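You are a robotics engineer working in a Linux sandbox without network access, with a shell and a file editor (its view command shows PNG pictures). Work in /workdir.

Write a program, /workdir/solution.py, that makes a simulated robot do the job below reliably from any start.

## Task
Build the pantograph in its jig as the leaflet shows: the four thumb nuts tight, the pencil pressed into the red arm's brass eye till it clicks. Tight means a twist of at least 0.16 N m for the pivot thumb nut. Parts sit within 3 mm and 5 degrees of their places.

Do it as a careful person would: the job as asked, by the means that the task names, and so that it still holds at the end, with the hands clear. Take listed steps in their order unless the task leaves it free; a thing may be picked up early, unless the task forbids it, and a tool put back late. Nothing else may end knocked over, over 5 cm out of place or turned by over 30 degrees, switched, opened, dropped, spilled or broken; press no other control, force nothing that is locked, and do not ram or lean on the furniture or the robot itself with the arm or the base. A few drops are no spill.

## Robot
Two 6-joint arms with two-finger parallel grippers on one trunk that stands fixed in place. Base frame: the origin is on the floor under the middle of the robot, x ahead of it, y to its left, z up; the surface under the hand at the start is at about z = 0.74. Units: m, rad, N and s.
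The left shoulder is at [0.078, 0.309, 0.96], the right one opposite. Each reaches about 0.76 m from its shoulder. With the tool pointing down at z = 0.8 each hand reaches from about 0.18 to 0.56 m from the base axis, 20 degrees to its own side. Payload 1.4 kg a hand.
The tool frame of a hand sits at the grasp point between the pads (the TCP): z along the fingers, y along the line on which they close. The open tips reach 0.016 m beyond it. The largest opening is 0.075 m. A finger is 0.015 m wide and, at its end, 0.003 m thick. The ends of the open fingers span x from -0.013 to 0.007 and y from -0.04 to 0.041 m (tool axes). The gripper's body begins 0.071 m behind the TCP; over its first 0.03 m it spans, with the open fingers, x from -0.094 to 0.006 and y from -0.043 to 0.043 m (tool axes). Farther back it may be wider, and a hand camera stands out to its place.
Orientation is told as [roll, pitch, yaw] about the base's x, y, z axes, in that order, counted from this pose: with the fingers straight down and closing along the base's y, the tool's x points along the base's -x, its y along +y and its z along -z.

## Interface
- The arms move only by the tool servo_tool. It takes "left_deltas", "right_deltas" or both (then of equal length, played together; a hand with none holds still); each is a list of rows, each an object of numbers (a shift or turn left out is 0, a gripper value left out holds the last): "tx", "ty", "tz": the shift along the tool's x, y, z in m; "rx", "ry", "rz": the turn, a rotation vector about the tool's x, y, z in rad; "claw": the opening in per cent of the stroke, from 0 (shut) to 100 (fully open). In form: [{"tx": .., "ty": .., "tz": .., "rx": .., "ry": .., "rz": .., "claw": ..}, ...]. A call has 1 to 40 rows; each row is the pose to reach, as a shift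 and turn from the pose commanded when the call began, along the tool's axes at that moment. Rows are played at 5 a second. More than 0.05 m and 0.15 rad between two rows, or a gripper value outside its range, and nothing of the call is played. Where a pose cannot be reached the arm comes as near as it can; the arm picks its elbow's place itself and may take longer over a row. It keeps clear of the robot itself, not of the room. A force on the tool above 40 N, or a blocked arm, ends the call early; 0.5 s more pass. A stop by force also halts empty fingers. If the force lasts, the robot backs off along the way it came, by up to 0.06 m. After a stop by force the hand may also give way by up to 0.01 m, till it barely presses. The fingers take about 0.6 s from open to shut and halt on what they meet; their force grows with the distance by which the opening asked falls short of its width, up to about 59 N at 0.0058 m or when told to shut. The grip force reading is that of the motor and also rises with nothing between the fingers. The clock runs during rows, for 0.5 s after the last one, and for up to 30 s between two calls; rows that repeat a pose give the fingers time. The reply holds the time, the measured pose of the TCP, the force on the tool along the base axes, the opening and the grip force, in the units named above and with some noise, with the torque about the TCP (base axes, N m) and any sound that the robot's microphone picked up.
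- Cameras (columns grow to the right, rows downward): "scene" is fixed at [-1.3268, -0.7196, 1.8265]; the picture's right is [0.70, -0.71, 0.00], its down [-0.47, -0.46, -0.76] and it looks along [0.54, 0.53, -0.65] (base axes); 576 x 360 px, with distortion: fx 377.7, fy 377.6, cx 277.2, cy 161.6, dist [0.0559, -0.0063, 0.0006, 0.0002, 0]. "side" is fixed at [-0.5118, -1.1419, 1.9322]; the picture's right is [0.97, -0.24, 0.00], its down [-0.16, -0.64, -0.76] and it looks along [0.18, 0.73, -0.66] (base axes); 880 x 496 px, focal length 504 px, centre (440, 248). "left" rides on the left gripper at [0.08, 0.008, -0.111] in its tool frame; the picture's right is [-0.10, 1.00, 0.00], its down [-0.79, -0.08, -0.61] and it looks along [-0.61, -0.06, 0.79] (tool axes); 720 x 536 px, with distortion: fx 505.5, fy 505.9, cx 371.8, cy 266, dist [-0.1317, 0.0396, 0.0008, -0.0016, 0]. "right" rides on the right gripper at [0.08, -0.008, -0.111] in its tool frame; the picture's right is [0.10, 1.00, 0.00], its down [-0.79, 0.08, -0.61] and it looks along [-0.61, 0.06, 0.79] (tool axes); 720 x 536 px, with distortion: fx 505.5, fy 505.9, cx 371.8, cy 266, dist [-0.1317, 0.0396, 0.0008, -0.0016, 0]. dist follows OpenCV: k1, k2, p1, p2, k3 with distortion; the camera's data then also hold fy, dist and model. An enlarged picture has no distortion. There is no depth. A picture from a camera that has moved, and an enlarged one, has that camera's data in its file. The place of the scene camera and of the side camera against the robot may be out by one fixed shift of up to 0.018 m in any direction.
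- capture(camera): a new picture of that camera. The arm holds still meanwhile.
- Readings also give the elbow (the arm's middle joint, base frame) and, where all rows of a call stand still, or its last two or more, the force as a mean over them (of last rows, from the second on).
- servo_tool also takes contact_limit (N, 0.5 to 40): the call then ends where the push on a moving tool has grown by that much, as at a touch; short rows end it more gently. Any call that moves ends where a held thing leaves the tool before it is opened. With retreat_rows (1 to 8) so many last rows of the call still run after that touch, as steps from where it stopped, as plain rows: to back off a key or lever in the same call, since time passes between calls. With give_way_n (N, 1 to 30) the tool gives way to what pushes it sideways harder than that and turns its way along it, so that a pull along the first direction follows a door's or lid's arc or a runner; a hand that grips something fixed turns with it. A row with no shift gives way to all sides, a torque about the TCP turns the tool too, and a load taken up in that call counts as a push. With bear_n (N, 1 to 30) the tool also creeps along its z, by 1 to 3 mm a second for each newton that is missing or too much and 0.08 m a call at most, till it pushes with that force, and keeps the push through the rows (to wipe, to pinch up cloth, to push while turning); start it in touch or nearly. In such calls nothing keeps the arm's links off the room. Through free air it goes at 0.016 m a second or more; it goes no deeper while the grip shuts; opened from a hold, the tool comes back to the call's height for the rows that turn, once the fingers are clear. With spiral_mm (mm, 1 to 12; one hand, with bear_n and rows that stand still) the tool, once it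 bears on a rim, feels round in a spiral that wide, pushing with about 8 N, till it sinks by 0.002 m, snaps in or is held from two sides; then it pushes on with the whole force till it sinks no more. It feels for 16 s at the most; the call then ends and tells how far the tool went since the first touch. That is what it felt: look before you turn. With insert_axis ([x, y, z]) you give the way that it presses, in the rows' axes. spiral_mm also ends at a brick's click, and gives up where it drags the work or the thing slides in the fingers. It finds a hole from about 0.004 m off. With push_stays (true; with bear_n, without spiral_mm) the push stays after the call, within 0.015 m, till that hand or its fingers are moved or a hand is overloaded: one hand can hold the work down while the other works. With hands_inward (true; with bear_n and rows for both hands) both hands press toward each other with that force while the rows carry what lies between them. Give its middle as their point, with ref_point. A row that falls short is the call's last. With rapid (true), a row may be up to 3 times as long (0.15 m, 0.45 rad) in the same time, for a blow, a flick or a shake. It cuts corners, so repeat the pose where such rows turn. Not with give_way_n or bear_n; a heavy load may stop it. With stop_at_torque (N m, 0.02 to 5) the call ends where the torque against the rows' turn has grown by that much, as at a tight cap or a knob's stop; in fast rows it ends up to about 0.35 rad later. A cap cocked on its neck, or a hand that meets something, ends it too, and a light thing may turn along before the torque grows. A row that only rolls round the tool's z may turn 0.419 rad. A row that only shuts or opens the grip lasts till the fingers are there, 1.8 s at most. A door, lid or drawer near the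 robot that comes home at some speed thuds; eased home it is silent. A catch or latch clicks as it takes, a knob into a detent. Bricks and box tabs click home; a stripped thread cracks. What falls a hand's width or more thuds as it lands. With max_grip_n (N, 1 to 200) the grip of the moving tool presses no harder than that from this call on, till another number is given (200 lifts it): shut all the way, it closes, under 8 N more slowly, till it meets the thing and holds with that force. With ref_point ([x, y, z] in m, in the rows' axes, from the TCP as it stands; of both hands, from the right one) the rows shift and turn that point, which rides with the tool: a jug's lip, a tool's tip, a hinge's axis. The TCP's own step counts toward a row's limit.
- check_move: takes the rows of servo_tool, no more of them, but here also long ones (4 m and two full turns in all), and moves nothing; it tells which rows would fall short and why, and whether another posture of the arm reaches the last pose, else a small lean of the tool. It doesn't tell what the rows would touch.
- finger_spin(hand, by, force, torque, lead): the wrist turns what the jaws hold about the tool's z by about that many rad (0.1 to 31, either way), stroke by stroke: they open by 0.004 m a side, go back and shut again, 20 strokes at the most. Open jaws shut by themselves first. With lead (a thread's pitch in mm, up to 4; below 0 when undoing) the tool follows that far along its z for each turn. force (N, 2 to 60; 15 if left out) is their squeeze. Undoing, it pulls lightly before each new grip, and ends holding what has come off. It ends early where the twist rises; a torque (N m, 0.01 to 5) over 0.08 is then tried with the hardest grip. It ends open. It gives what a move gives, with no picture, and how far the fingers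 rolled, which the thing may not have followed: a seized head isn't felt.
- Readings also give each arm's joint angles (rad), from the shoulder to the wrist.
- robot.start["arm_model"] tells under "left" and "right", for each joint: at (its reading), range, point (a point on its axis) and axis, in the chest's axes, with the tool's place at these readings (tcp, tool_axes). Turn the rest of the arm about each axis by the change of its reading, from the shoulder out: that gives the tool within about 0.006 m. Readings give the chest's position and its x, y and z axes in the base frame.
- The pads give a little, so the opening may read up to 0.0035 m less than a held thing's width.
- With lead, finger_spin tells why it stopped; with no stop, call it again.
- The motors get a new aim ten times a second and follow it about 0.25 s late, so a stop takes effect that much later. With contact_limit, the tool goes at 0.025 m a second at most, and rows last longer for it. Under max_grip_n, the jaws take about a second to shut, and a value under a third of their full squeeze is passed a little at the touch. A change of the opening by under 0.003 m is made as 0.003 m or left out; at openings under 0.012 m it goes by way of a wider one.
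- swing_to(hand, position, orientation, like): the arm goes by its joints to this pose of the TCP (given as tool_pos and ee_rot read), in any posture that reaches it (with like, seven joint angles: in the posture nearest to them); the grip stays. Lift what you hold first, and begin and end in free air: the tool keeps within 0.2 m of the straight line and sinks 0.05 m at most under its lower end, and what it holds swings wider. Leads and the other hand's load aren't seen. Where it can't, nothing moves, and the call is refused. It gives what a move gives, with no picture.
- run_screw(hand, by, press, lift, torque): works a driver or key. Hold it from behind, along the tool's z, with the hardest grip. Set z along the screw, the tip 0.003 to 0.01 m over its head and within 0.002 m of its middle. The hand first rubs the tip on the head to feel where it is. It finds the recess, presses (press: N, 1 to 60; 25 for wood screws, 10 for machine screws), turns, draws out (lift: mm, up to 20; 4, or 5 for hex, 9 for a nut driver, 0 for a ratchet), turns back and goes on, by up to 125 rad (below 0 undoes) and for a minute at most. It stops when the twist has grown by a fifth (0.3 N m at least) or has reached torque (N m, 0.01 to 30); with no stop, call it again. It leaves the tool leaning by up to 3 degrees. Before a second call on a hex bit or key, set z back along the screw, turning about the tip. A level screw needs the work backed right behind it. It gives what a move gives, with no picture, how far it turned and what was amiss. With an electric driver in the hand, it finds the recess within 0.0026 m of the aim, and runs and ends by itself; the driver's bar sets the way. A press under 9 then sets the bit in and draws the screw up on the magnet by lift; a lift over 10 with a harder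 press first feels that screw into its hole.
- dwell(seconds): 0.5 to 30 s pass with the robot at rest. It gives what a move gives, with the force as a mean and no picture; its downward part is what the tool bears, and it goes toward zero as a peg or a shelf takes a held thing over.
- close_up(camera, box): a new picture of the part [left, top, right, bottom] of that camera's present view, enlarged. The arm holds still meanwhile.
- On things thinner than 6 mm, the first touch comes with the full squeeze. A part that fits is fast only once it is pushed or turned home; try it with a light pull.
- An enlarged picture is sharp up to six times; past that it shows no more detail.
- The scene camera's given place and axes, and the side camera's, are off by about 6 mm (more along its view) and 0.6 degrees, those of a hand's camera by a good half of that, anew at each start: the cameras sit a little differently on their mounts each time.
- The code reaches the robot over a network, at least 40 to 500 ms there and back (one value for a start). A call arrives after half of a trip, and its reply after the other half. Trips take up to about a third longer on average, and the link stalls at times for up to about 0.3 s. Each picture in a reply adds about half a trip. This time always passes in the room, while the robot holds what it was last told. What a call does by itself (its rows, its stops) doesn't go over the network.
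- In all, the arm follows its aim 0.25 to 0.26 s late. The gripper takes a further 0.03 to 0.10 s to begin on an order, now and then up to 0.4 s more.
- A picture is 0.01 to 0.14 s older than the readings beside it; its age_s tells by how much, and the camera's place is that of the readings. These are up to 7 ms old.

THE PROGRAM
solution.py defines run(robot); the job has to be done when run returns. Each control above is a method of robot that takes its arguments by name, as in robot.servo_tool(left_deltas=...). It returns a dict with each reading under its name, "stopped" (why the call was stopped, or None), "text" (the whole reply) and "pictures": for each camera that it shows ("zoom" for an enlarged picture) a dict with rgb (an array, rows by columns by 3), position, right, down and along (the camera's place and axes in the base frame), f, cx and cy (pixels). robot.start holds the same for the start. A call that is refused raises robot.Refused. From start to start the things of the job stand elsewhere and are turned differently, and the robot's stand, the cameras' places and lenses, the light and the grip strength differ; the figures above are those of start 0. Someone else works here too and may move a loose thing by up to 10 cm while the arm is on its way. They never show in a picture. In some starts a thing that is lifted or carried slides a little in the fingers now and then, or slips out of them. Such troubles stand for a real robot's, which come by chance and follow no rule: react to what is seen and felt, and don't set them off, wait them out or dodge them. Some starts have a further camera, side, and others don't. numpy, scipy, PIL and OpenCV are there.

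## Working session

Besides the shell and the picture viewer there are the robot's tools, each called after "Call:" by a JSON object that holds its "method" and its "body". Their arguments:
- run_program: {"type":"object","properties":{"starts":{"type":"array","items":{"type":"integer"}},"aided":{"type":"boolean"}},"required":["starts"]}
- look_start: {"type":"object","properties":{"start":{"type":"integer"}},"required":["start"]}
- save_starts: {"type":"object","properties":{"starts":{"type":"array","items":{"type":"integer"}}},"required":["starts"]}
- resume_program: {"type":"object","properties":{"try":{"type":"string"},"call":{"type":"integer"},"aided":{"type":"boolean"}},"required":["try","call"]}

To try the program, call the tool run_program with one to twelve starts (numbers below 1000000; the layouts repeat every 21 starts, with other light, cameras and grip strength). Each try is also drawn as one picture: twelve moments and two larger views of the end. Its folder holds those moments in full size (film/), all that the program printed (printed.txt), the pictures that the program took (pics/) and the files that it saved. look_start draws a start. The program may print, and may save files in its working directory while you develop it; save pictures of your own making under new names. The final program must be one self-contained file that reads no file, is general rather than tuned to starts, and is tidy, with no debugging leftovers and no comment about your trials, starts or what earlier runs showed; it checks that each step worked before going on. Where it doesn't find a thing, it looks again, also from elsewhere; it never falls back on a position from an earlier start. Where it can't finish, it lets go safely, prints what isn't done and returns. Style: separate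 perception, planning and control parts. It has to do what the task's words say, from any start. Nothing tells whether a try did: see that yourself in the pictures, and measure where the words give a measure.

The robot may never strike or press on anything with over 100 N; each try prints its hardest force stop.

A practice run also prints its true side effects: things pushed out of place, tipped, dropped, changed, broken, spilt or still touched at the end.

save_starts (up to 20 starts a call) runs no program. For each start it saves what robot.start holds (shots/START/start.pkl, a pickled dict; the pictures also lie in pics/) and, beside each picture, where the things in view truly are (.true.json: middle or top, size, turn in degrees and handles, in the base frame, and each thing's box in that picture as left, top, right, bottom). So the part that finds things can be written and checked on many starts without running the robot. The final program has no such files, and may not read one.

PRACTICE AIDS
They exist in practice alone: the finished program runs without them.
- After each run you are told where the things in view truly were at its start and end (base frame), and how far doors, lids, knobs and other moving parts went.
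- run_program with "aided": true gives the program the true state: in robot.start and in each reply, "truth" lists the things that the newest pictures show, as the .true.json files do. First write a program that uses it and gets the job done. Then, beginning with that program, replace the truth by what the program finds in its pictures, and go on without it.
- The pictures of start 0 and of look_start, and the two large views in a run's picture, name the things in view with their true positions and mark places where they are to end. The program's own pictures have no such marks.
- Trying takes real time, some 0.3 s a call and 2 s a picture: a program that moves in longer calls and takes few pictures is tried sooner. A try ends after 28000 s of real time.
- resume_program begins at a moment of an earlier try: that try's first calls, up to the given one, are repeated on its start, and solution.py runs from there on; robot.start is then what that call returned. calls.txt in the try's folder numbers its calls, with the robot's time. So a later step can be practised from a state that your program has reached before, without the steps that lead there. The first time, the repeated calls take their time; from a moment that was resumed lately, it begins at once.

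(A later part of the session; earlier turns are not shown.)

View /workdir/m1.png

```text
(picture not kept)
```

```bash
cd /workdir; cat src/64_planner.py src/70_arm.py
```

```text
# ----------------------------------------------------------------------------
# Planning: which hand takes a part, how, and by which way
# ----------------------------------------------------------------------------

Move = namedtuple("Move", "cost strain arm grasp goal final")
Strokes = namedtuple("Strokes", "cost arm lean first last")
Press = namedtuple("Press", "cost arm tool tip")
Drag = namedtuple("Drag", "press tools")
HOVER = 0.045
CRUISE = TABLE + 0.095
FINGER_ROOM = 0.012
NUT_OPENING = NUT_WIDTH + 0.02
PRESS_DEPTH = 0.001
AWKWARD = 9
ON_SIDE = ry(np.pi / 2)


def cheapest(options):
    return min((option for option in options if np.isfinite(option.cost)), key=lambda option: option.cost, default=None)


def posture_cost(arm, tools):
    """How awkward tool poses are for an arm: more where it has had trouble, and infinite out of its reach."""
    q = arm.calibration.motors(tools)
    room = joint_room(q)
    lean = np.arccos(np.clip(-tools[:, 2, 2], -1, 1))
    cost = 0.8 * lean ** 2 + 0.15 * q[:, 5] ** 2 + 2 * np.clip(1 - room / 0.12, 0, 1) + np.clip(1.2 - q[:, 2], 0, 1) ** 2 * 2
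    cost[room <= 0] = np.inf
    for T in arm.troubles:
        alike = np.einsum("nab,ab->n", tools[:, :3, :3], T[:3, :3]) > 1 + 2 * np.cos(0.3)
        cost += 2 * (alike & (np.linalg.norm(tools[:, :3, 3] - T[:3, 3], axis=1) < 0.06))
    rearmost = (tools[:, 0, :3] @ HAND_OUTLINE.T).min(1) + tools[:, 0, 3] - arm.chain.shoulder[0]
    for k in np.flatnonzero((room > 0) & (rearmost < 0.18)):
        gap = arm.chain.body_room(q[k])
        cost[k] += np.interp(gap, (0.012, 0.035), (3, 0)) if gap > 0.012 else np.inf
    return cost


def hand_costs(arm, terrain, tools, opening):
    costs = posture_cost(arm, tools)
    reached = np.isfinite(costs)
    if reached.any():
        costs[reached] += terrain.crowding(tools[reached], opening)
    return costs


def sight_cost(tool):
    """The camera measures an upright post in the fingers well only from its side, which it sees as the hand leans."""
    return np.interp(-tool[2, 0], (-0.4, -0.15, 0, 0.35), (10, 4, 1.5, 0))


def holding_costs(arm, terrain, kind, poses):
    """The cost of each grasp on a part at each pose, at its best symmetry, and that symmetry."""
    grasps, symmetries = grasps_of(kind), symmetries_of(kind)
    tools = np.array(poses)[:, None, None] @ symmetries @ np.array([grasp.tool for grasp in grasps])[:, None]
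    costs = np.full(tools.shape[:3], np.inf)
    fit = (abs(tools[..., 2, 1]) < 0.2) & (tools[..., 2, 2] < -0.3)
    raised = tools[fit].copy()
    raised[:, 2, 3] += HOVER
    costs[fit] = posture_cost(arm, tools[fit]) + 0.3 * posture_cost(arm, raised)
    widths = np.array([grasp.width for grasp in grasps])[:, None]
    for width in np.unique(widths):
        chosen = np.isfinite(costs) & (widths == width)
        if chosen.any():
            costs[chosen] += terrain.crowding(tools[chosen], width + FINGER_ROOM)
    return costs.min(2), costs.argmin(2)


def relay_poses(scene, terrain, kind, attitude):
    """Places on the jig, or on the arms in it, where a part can be put down: upright, or in an attitude at any yaw."""
    shape, poses = SHAPES[kind], []
    if kind in BARS:
        turns, spots = [rz(np.pi + a) for a in np.radians([-40, -20, 0, 12, 24, 36])], (0.07, 0.107, 0.14)
        spots = itertools.product(spots, np.arange(-0.12, 0.121, 0.015))
    else:
        turns = [np.eye(3)] if attitude is None else [rz(a) @ attitude for a in np.arange(12) * np.pi / 6]
        spots = itertools.product((0.025, 0.107, 0.19), (-0.15, -0.075, 0, 0.075, 0.15))
    for (x, y), R in itertools.product(spots, turns):
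        T = scene.jig @ pose(np.array([x, y, 0]) - R @ shape.middle * (1, 1, 0), R)
        points = apply(T, shape.skin)
        points[:, 2] -= points[:, 2].min()
        rise = -terrain.over(points * (1, 1, 0))
        floor = rise[:, 3].max()
        bearing = points[rise[:, 0] > floor - 0.0015]
        if kind in BARS:
            along = (bearing - apply(T, shape.middle)) @ T[:3, 0]
            steady = len(along) and min(along.max(), -along.min()) > 0.035 and floor < TABLE + SHOULDER + ARM_THICKNESS + 0.002
        else:
            sockets = np.linalg.norm(points[:, None, :2] - apply(scene.jig, list(SEAT.values()))[:, :2], axis=2)
            steady = len(bearing) == len(points) and sockets.min() > 0.025 and floor < scene.jig[2, 3] + 0.002
        if steady:
            poses.append(shifted(T, Z * (floor - apply(T, shape.corners)[:, 2].min())))
    return poses


def plan_move(scene, arms, thing, goal):
    """The first move of the cheapest way to bring a thing to its goal, with up to two relays, or None.

    The pencil is better put in by the right hand, as the left one can then hold the frame down.
    """
    terrain, kind = Terrain(scene, thing), thing.kind.removesuffix(" in stand")
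    grasps, symmetries = grasps_of(kind), symmetries_of(kind)
    base = np.array([2 + grasp.cost for grasp in grasps])
    for relays in (False, True):
        poses = [terrain.rested(thing.shape, thing.pose), goal]
        if relays:
            poses += relay_poses(scene, terrain, kind, ON_SIDE if kind in POSTS + ("pencil",) else None)
        if relays and thing.pose[2, 2] < -0.9:
            poses += relay_poses(scene, terrain, kind, ON_SIDE)
        costs, turns = map(np.array, zip(*(holding_costs(arm, terrain, kind, poses) for arm in arms)))
        if kind in POSTS:
            costs[:, 1] += [sight_cost(goal @ grasp.tool) for grasp in grasps]
        if kind == "pencil":
            costs[:, 1] += [[4 * (arm.name == "left")] for arm in arms]
        left = np.where(np.arange(len(poses)) == 1, 0, np.inf)
        for _ in range(2):
            onward = (costs + left[:, None]).min(1)
            left = np.minimum(left, (costs + onward[:, None] + base + 1).min((0, 2)))
            left[0] = np.inf
        total = costs[:, :1] + costs + left[:, None] + base
        a, p, g = np.unravel_index(total.argmin(), total.shape)
        if total[a, p, g] < (np.inf if relays else 8):
            first, second = symmetries[turns[a, 0, g]], symmetries[turns[a, p, g]]
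            grasp = grasps[g]._replace(tool=first @ grasps[g].tool, point=apply(first, grasps[g].point))
            return Move(total[a, p, g], costs[a, 0, g], arms[a], grasp, poses[p] @ second @ inv(first), p == 1)
        if np.isinf(costs[:, 0]).all():
            break
    return None


def plan_set_down(scene, arm):
    """Where the held thing is best put down just as it is held, or None."""
    terrain = Terrain(scene, arm.held)
    poses = relay_poses(scene, terrain, arm.held.kind, arm.load[:3, :3])
    costs = hand_costs(arm, terrain, np.array(poses) @ inv(arm.hold), arm.grasp.width + FINGER_ROOM) if poses else [np.inf]
    return poses[np.argmin(costs)] if np.isfinite(min(costs)) else None


def plan_pinch(scene, arms, thing):
    """A rough pinch of any part of a thing that is hard to grasp, to bring it onto the jig, or None."""
    terrain, options = Terrain(scene, thing), []
    start = terrain.rested(thing.shape, thing.pose)
    for arm, yaw, lean, spin in itertools.product(arms, np.linspace(-0.9, 0.9, 13), np.radians([20, 35, *range(44, 72, 3)]),
                                                  (0, -0.4, 0.4, -0.75, 0.75)):
        R = tool_turn(heading(thing.middle - arm.chain.shoulder) + yaw, lean) @ rz(spin)
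        points = apply(start, thing.shape.fine_skin) @ R
        tips = np.unique(np.round(points * (1, 0, 1) / 0.002), axis=0) * 0.002 + (0, points[:, 1].mean(), -0.011)
        tools = np.tile(pose(R=R), (len(tips), 1, 1))
        tools[:, :3, 3] = tips @ R.T
        reached = joint_room(arm.calibration.motors(tools)) > 0
        if not reached.any():
            continue
        tips, tools = tips[reached], tools[reached]
        tips[:, 1], widths, leeway = pinches(points, tips)
        tools[:, :3, 3] = tips @ R.T
        widths = np.ceil(widths / 0.004) * 0.004
        for width in np.unique(widths[(leeway > 0) & (widths < STROKE - FINGER_ROOM)]):
            chosen = (leeway > 0) & (widths == width)
            costs = hand_costs(arm, terrain, tools[chosen], width + FINGER_ROOM) + 6 / leeway[chosen] + 3 * abs(spin) + 20 * width
            tool = inv(start) @ tools[chosen][costs.argmin()]
            grasp = Grasp(tool, apply(tool, Z * 0.011), width, False, 0, True)
            options.append(Move(AWKWARD + costs.min(), costs.min(), arm, grasp, None, False))
    return cheapest(options)


def plan_touch(arms, terrain, thing):
    """How a fingertip is best laid on top of a thing at the edge of the reach, or None.

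    The open hand reaches farthest when it lies on its side and uses its lower finger.
    """
    points = apply(thing.pose, thing.shape.fine_skin)
    top = points[points[:, 2] > points[:, 2].max() - 0.001].mean(0)
    ends = np.array([point for point in hand_points(STROKE)[0] if point[2] > 0.008])
    past, options = np.array([0.005, 0.002, 0, -0.002, -0.004]), []
    for arm, yaw, lean, spin in itertools.product(arms, np.linspace(-0.3, 0.3, 7), np.radians(np.arange(30, 88, 3)), LYING):
        outward = heading(top - arm.chain.shoulder)
        R = tool_turn(outward + yaw, lean) @ rz(spin)
        tip = np.average(ends, 0, np.exp(-ends @ R[2] / 0.0015))
        tools = np.array([pose(top + level(outward) * distance - R @ tip, R) for distance in past])
        costs = hand_costs(arm, terrain, tools, STROKE) - 500 * past
        options.append(Press(costs.min(), arm, tools[costs.argmin()], tip))
    return cheapest(options)


def drag_step(press, terrain, tool, step):
    """The tool's pose after a step of a drag, or None. The hand keeps facing outward, and gets steeper as it comes in."""
    shoulder, tip = press.arm.chain.shoulder, apply(tool, press.tip)
    outward = heading(tip + step - shoulder)
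    tool = turned(tool, Z * wrap(outward - heading(tip - shoulder)), tip)
    tools = np.array([shifted(turned(tool, level(outward + np.pi / 2) * steeper, tip), step) for steeper in (0, 0.03, 0.06)])
    costs = hand_costs(press.arm, terrain, tools, STROKE)
    return tools[costs.argmin()] if np.isfinite(costs.min()) else None


def plan_drag(scene, arms, thing):
    """How a thing that is too far away to be grasped is drawn nearer by a fingertip, or None."""
    terrain = Terrain(scene, thing)
    press = plan_touch(arms, terrain, thing)
    if press is None:
        return None
    shoulder, points, ways = press.arm.chain.shoulder, apply(thing.pose, thing.shape.skin), []
    floor = terrain.over(points * (1, 1, 0))[:, 0].max()
    for direction in heading(shoulder - thing.middle) + np.radians(np.arange(-85, 86, 5)):
        tools = [press.tool]
        for length in np.arange(0.01, 0.165, 0.01):
            shift = level(direction) * length
            tools = tools + [drag_step(press, terrain, tools[-1], level(direction) * 0.01)]
            if tools[-1] is None or terrain.over((points + shift) * (1, 1, 0))[:, 1].min() < floor - 0.004:
                break
            ways.append((shifted(thing.pose, shift), length, tools))
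    if not ways:
        return None
    ends, lengths, routes = zip(*ways)
    holding = holding_costs(press.arm, terrain, thing.kind.removesuffix(" in stand"), ends)[0].min(1)
    distance = np.linalg.norm(np.array(ends)[:, :2, 3] - shoulder[:2], axis=1)
    return Drag(press, routes[np.argmin(np.minimum(holding + 20 * np.array(lengths), 30 * distance + 2 * np.array(lengths)))])


def can_hold(arm, terrain, T):
    """Whether the hand has room and reach to hold its load at T, give or take a little."""
    return np.isfinite(hand_costs(arm, terrain, (shifted(T, Z * 0.003) @ inv(arm.hold))[None], arm.opening)[0])


def plan_press(scene, arms, point):
    """How the shut fingertips are best set on a point, or None."""
    terrain, options = Terrain(scene), []
    for arm in arms:
        tools = np.array([pad_tool(point + Z * 0.004, lean, heading(point - arm.chain.shoulder) + yaw, PRESS_DEPTH)
                          for yaw in np.linspace(-1.2, 1.2, 9) for lean in LEANS[3:13]])
        costs = hand_costs(arm, terrain, tools, 0) + arm.parked
        tool = shifted(tools[costs.argmin()], -Z * 0.004)
        options.append(Press(costs.min(), arm, tool, apply(inv(tool), point)))
    return cheapest(options)


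def plan_strokes(scene, arms, nut, middle):
    """The arm, the lean and the yaws between which a nut on its stud is best turned, or None."""
    terrain, yaws, options = Terrain(scene, nut), np.arange(2.6, -2.6, -0.05), []
    for arm, lean in itertools.product(arms, LEANS[LEANS > -0.2]):
        tools = np.array([pad_tool(middle, lean, yaw, WHEEL_DEPTH) for yaw in yaws])
        costs = hand_costs(arm, terrain, tools, NUT_OPENING)
        for count in (4, 6, 8, 10, 13, 16, 20, 25, 30, 36, 44, 52, 60):
            windows = np.lib.stride_tricks.sliding_window_view(costs, count + 1)
            totals = 0.5 * (windows.max(1) + windows.mean(1)) + 90 / count
            best = totals.argmin()
            options.append(Strokes(totals[best], arm, lean, yaws[best], yaws[best + count]))
    return cheapest(options)


def transit(arm, terrain, goal, opening):
    """A route to the goal's joint angles on which the hand and its load pass over everything."""
    points = np.vstack(hand_points(opening) + ((apply(arm.hold, arm.held.shape.skin),) if arm.held else ()))
    speed = arm.chain.jacobian((arm.q + goal) / 2) @ (goal - arm.q)
    count = int(max(norm(speed[:3]) / 0.03, norm(speed[3:]) / 0.1, abs(goal - arm.q).max() / 0.12)) + 1
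    route = np.linspace(arm.q, goal, count + 1)
    tools = np.array([arm.calibration.tool(q, 0) for q in route])
    room = np.array([terrain.over(apply(T, points))[:, -1].min() for T in tools])
    if count > 1:
        lowest = np.array([apply(T, points)[:, 2].min() for T in tools])
        under_way = np.linalg.norm(tools[:, None, :2, 3] - tools[[0, -1], :2, 3], axis=2).min(1) > 0.05
        lift = np.clip(np.maximum(0.025 - room, (CRUISE - lowest) * under_way), 0, 0.3)
        lift = np.max(lift[:, None] - 0.015 * abs(np.arange(count + 1) - np.arange(count + 1)[:, None]), 0)
        route = [q if rise <= 0 else np.clip(arm.motors(shifted(T, Z * rise)), *JOINT_RANGE.T)
                 for q, T, rise in zip(route, tools, lift)]
    return list(route) + [goal]


def view_pose(arm, terrain, point, distance, yaws=None, steepness=(0, 1)):
    """Joint angles from which the hand's camera looks down on a point, or None.

    It stays farther off where it has to, or where the sine of its line of sight would leave the range of steepness.
    """
    mount = arm.calibration.mount
    sight = unit(mount[:3, :3] @ (0, -0.2, 1))
    yaws = heading(point - arm.chain.shoulder) + np.linspace(-1.2, 1.2, 9) if yaws is None else yaws
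    turns = [tool_turn(yaw, lean) for yaw in yaws for lean in np.linspace(-0.3, 1, 14)]
    steps = (0, 0.04, 0.08, 0.12, 0.16, 0.2)
    tools = np.array([pose(point - R @ (mount[:3, 3] + sight * (distance + farther)), R) for farther in steps for R in turns])
    fall = -tools[:, 2, :3] @ sight
    costs = 40 * np.repeat(steps, len(turns)) - 1.5 * fall + 40 * abs(fall - np.clip(fall, *steepness))
    if terrain:
        costs += hand_costs(arm, terrain, tools, STROKE)
    else:
        costs += np.where(tools[:, 2, 3] > TABLE + 0.16, posture_cost(arm, tools), np.inf)
    return arm.calibration.motors(tools[costs.argmin()]) if np.isfinite(costs.min()) else None

# ----------------------------------------------------------------------------
# Control: one arm. Its joints are springs with friction, so each is aimed past its goal.
# ----------------------------------------------------------------------------

STIFFNESS = np.array([80, 75, 80, 10, 10, 10.0])
LAG = np.array([6.5, 8, 9, 12, 12.5, 12]) / 1000
LAG_BY_LOAD = np.array([0, 1.7, 1.2, 4, 4, 0]) / 1000
SAG_BY_LOAD = np.array([0, -0.3, -0.5, 2, 0, 0]) / 1000
SCATTER = np.array([1.8, 3.5, 5, 3, 2.2, 2.2]) / 1000
STRAIGHTEST = 0.54
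NEARLY_STRAIGHT = 0.68
SHOULDER_JOINT = np.eye(6)[1]
HOME = np.array([-0.6, 0.0, 1.55, 1.35, np.pi / 2, 0])
SUBSETS = np.array(list(itertools.product((False, True), repeat=6)))


class Trouble(Exception):
    """A step did not go as planned."""


class Stop(Trouble):
    """The robot ended a move early."""


def servo_row(step, opening):
    row = dict(zip(("tx", "ty", "tz", "rx", "ry", "rz"), map(float, to_twist(step))))
    return row if opening is None else dict(row, claw=float(np.clip(100 * opening / STROKE, 0, 100)))


def fewest_joints(J, miss):
    """A step of the joints against a miss. Each joint that moves adds its scatter, so few are used."""
    options = []
    for subset in SUBSETS[1:]:
        step, used = np.zeros(6), J[:, subset]
        step[subset] = np.linalg.solve(used.T @ used + np.eye(subset.sum()) / 0.05 ** 2, used.T @ miss)
        options.append((norm(miss - J @ step) ** 2 + norm(used * SCATTER[subset]) ** 2 + 0.01 * subset.sum(), step))
    return min(options, key=lambda option: option[0])[1]


class Arm:
    def __init__(self, robot, name):
        start = robot.start
        self.robot, self.name = robot, name
        first, second = start["arm_model"][name]["point"][:2]
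        self.chain = Chain(-1 if name == "left" else 1, np.add(start["chest position"], [*first[:2], second[2]]))
        self.q, self.slack, self.clicked = np.delete(start[name + "_joint angles"], 2), np.zeros(6), False
        self.read(start)
        self.aim = self.q.copy()
        mount = inv(self.chain.tool(self.q)) @ reported_pose(start["pictures"][name])
        self.calibration = Calibration(self.chain, mount)
        self.held = self.hold = self.grasp = self.last_picture = None
        self.home, self.parked, self.in_step, self.troubles = HOME, False, True, []

    @property
    def pose(self):
        return self.calibration.tool(self.q, self.slack)

    @property
    def load(self):
        """The pose of the held thing."""
        return self.pose @ self.hold

    @property
    def empty(self):
        return self.opening < 0.002

    def spans(self, width):
        """Whether the shut fingers have something of this width between them."""
        return abs(self.opening + 0.001 - width) < 0.003

    def read(self, reply, route=()):
        """Takes in a reply's readings. route is the way that the joints were meant to come."""
        q = np.delete(reply[self.name + "_joint angles"], 2)
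        T = self.chain.tool(q)
        R = Rotation.from_euler("xyz", reply[self.name + "_ee_rot"]).as_matrix() @ DOWN
        miss = np.r_[reply[self.name + "_tool_pos"] - T[:3, 3], rotvec(R @ T[:3, :3].T)]
        weight = np.r_[5, 5, 5, 1, 1, 1]
        J = self.chain.jacobian(q) * weight[:, None]
        self.arrive(q + np.linalg.solve(J.T @ J + np.eye(6), J.T @ (miss * weight)), route)
        self.opening = reply[self.name + "_opening"]
        self.push = reply[self.name + "_contact_force"][2]
        self.clicked |= any(word in str(reply.get("heard")) for word in ("click", "snap"))

    def arrive(self, q, route=()):
        slack = np.clip(self.slack - (q - self.q) / PLAY, -1, 1)
        for point in route:
            slack = np.where(abs(q - point) > 0.012, np.sign(point - q), slack)
        self.q, self.slack = q, slack

    def picture(self, box=None):
        if box is None:
            data = self.robot.capture(camera=self.name)["pictures"][self.name]
        else:
            data = self.robot.close_up(camera=self.name, box=[int(side) for side in box])["pictures"]["zoom"]
        self.arrive(self.chain.joints(reported_pose(data) @ inv(self.calibration.mount)))
        self.last_picture = data
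        return data

    def play(self, aims, opening=None, route=(), **options):
        """Plays joint aims as rows, with one opening or one for each aim.

        Further rows are put in where a step is too long, or too quick for an elbow that is nearly straight.
        """
        steps, last, pace = [], self.aim, 2 if options.get("rapid") else 1
        for aim, width in zip(np.clip(aims, *HARD_RANGE.T), np.broadcast_to(opening, len(aims))):
            speeds = [self.chain.jacobian(q) @ (aim - last) for q in (last, (last + aim) / 2, aim)]
            count = int(max(max(norm(v[:3]) / 0.046, norm(v[3:]) / 0.14) for v in speeds) / pace) + 1
            if min(aim[2], last[2]) < NEARLY_STRAIGHT:
                count = max(count, int(abs(aim - last)[2] / 0.015) + 1)
            steps += [(q, width) for q in np.linspace(last, aim, count + 1)[1:]]
            last = aim
        while steps:
            batch, steps, origin = steps[:40], steps[40:], inv(self.chain.tool(self.aim))
            rows = [servo_row(origin @ self.chain.tool(aim), width) for aim, width in batch]
            reply = self.robot.servo_tool(**{self.name + "_deltas": rows}, **options)
            self.aim = batch[-1][0]
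            self.read(reply, route)
            if reply["stopped"] or "out of reach" in reply["text"]:
                self.synchronise()
                raise Stop(f"the {self.name} arm was stopped: {reply['stopped'] or 'out of reach'}")

    def synchronise(self):
        """Rows count from the commanded pose, which stops and shortfalls change: this sets it outright."""
        self.aim = np.clip(self.q + self.lead(self.q, 0), *HARD_RANGE.T)
        T = self.chain.tool(self.aim)
        orientation = Rotation.from_matrix(T[:3, :3] @ DOWN).as_euler("xyz")
        self.in_step = False
        with contextlib.suppress(self.robot.Refused):
            self.read(self.robot.swing_to(hand=self.name, position=T[:3, 3].tolist(), orientation=orientation.tolist(),
                                          like=np.insert(self.aim, 2, 0).tolist()))
            self.in_step = True

    def lead(self, q, direction):
        """How far past its goal each joint has to be aimed; direction runs from -1 to 1."""
        load = self.chain.weight(q)
        return SAG_BY_LOAD * load + direction * (LAG + LAG_BY_LOAD * abs(load))

    def run(self, route, opening=None, forces=None, point=(0, 0, 0), fingers_first=False, **options):
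        """Takes the joints along a route. forces, one for each step, are to act at a point of the tool.

        Where the fingers open first, the arm stops pushing before they do.
        """
        trail, aims, pause = self.q, [], []
        for k, q in enumerate(route):
            trail = q - np.clip(q - trail, -0.004, 0.004)
            direction = (q - trail) / 0.004
            aims.append(q + self.lead(q, direction) + self.calibration.x[Calibration.SLACK] * direction)
            if forces is not None:
                aims[-1] = aims[-1] + self.chain.jacobian(q, point)[:3].T @ forces[k] / STIFFNESS
        aims += aims[-1:]
        if fingers_first:
            pause = [self.q + self.lead(self.q, 0)] * (2 if opening > self.opening else 0)
            aims = (pause[:1] or [self.aim]) + aims
        self.play(pause + aims, [None] * len(pause) + [opening] * len(aims), route[:-1], **options)

    def lowering(self, drop, point):
        """A route on which the shoulder alone lowers a point of the tool."""
        turn = -drop / self.chain.jacobian(self.q, point)[2, 1]
        return [self.q + SHOULDER_JOINT * turn * k for k in ((0.3, 0.65, 1, 1) if drop else (0,))]

    def work(self, stages, point, drop=0.0):
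        """Lowers the held thing by drop, then takes it through stages.

        A stage is the thing's pose (None to stay), the force at its point by then, and a number of rows.
        """
        point = apply(self.hold, point)
        route = self.lowering(drop, point)
        forces = [0 * Z] * len(route)
        start = self.calibration.tool(route[-1], self.slack) @ self.hold
        for T, force, count in stages:
            shares = np.linspace(0, 1, count + 1)[1:]
            route += [route[-1] if T is None else self.motors(between(start, T, k) @ inv(self.hold)) for k in shares]
            forces += [forces[-1] + (force - forces[-1]) * k for k in shares]
            start = start if T is None else T
        self.run(route, forces=forces, point=point)

    def reachable(self, T):
        """T, drawn in toward the shoulder where the arm would come too near to being straight."""
        inward = unit((self.chain.shoulder - T[:3, 3]) * (1, 1, 0))
        nearer = (shifted(T, inward * distance) for distance in np.arange(0, 0.1, 0.001))
        return next((other for other in nearer if self.calibration.motors(other)[2] > STRAIGHTEST), T)

    def motors(self, T):
        return self.calibration.motors(self.reachable(T))

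    def line(self, T, step=0.02):
        """The joints' route for a straight move of the tool."""
        start, miss = self.pose, self.miss(T)
        count = int(max(norm(miss[:3]), 0.3 * norm(miss[3:])) / step) + 1
        return [self.motors(between(start, T, k)) for k in np.linspace(0, 1, count + 1)[1:]]

    def move(self, T, step=0.02, **options):
        self.run(self.line(T, step), **options)

    def rise(self, height, step=0.012, start=None, **options):
        self.move(shifted(self.pose if start is None else start, Z * height), step, **options)

    def miss(self, T, point=(0, 0, 0)):
        """The shift of a point of the tool and the turn that are left to reach T, in the base's axes."""
        now = self.pose
        return np.r_[apply(T, point) - apply(now, point), rotvec(T[:3, :3] @ now[:3, :3].T)]

    def settle(self, T, within, point=(0, 0, 0), landing=False, tries=8):
        """Nudges the joints till the tool is within the given shifts and turns of T.

        When landing, it is enough that the shoulder alone can bring it there.
        """
        T = self.reachable(T)
        for attempt in range(tries + 1):
            miss, J = self.miss(T, point), self.chain.jacobian(self.q, point)
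            if landing:
                arc = J[:, 1] / J[2, 1]
                miss, J = miss - arc * miss[2], J - np.outer(arc, J[2])
            miss, J = miss / within, J / within[:, None]
            if norm(miss) < 1 + 0.1 * attempt or attempt == tries:
                return norm(miss)
            step = fewest_joints(J, miss)
            direction = np.sign(step) * (abs(step) > 0.0005)
            step += self.calibration.x[Calibration.SLACK] * (self.slack + direction) * abs(direction)
            aim = self.q + step + self.lead(self.q, direction)
            self.play([aim + direction * np.clip((self.aim + 0.7 * step - aim) * direction, 0, 0.015)])

    def poise(self, T, point, within, height=0.005):
        """Brings the held thing, or else the tool, over T so that the shoulder alone can lower it there. Tells how far."""
        tool, point = (T @ inv(self.hold), apply(self.hold, point)) if self.held else (T, point)
        q = self.motors(tool)
        self.move(self.calibration.tool(q + SHOULDER_JOINT * height / self.chain.jacobian(q, point)[2, 1], 0), 0.008)
        self.settle(tool, within, point, landing=True)
        return -self.miss(tool, point)[2]

    def grip(self, opening, force=200):
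        self.run([], opening, fingers_first=True, max_grip_n=force)
```

```bash
cd /workdir; for s in 2 23 44 65 86; do for d in runs/*_start$s; do echo "$d: $(grep -a RESULT $d/printed.txt | sed 's/.*RESULT/RESULT/' | cut -c1-110) drags $(grep -a -c ' drag ' $d/printed.txt)"; done; done; grep -a -E "measure pivot|not seen|seek|STEP" runs/051_start86/printed.txt | head -30
```

```text
runs/004_start2:  drags 0
runs/005_start2:  drags 0
runs/006_start2:  drags 0
runs/007_start2:  drags 0
runs/009_start2:  drags 0
runs/010_start2:  drags 0
runs/035_start2:  drags 0
runs/043_start2: RESULT 489s {'far': 1, 'left': 4} undone ['left', 'anchor', 'tracer', 'yellow arm', 'lower link', 'red arm', ' drags 1
runs/*_start23:  drags 
runs/047_start44: RESULT 353s {'right': 4} undone ['right', 'anchor', 'tracer', 'yellow arm', 'lower link', 'red arm', 'upper li drags 0
runs/049_start65: RESULT 403s {'left': 1, 'right': 4} undone ['right', 'anchor', 'tracer', 'yellow arm', 'lower link', 'red arm' drags 4
runs/051_start86: RESULT 489s {'left': 1, 'right': 6} undone ['right', 'anchor', 'tracer', 'yellow arm', 'lower link', 'red arm' drags 6
runs/052_start86:  drags 0
runs/053_start86: RESULT 411s {'left': 1, 'right': 5} undone ['right', 'anchor', 'tracer', 'yellow arm', 'lower link', 'red arm' drags 4
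runs/054_start86:  drags 0
runs/055_start86: RESULT 457s {'left': 1, 'right': 3} undone ['right', 'anchor', 'tracer', 'yellow arm', 'lower link', 'red arm' drags 5
[75 165s] STEP far
[81 178s]   measure pivot post 0.84 84 [-0.4 -3.  -0.6] [ 574.1 -142.   739.3] yaw 59 tilt 0.3
[98 201s] STEP left
[106 218s]   measure pivot post 0.39 68 [0.6 3.9 4.2] [647.8 -83.8 744.3] yaw 63 tilt 1.5
[107 221s] STEP left
[124 251s]   measure pivot post 0.92 57 [ 1.4 -1.2 -0.7] [638.5 -90.3 739.2] yaw 58 tilt 1.2
[143 276s] STEP right
[151 300s]   measure pivot post 0.81 77 [ 9.   0.4 -5.2] [ 753.3 -110.   734.7] yaw 35 tilt 0.5
[154 306s] STEP right
[169 336s]   measure pivot post 0.32 80 [ 1.8  3.6 -0.4] [ 745.9 -106.5  739.5] yaw 41 tilt 2.1
[170 338s] STEP right
[185 369s]   measure pivot post 0.88 79 [ 9.  -0.4 -5.8] [ 753.7 -110.7  734.1] yaw 34 tilt 1.0
[188 375s] STEP right
[202 405s]   measure pivot post 0.42 80 [-10.3   7.3  -5.8] [ 734.3 -103.2  734.2] yaw 43 tilt 2.0
[203 408s] STEP right
[218 439s]   measure pivot post 0.82 80 [ 8.7 -0.8 -5.4] [ 753.5 -111.1  734.6] yaw 34 tilt 0.9
[221 445s] STEP right
[236 474s]   measure pivot post 0.56 80 [ 4.6 -1.5 -3.8] [ 749.7 -111.8  736.1] yaw 37 tilt 0.8grep: runs/*_start23/printed.txt: No such file or directory
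grep: runs/*_start23/printed.txt: No such file or directory
```

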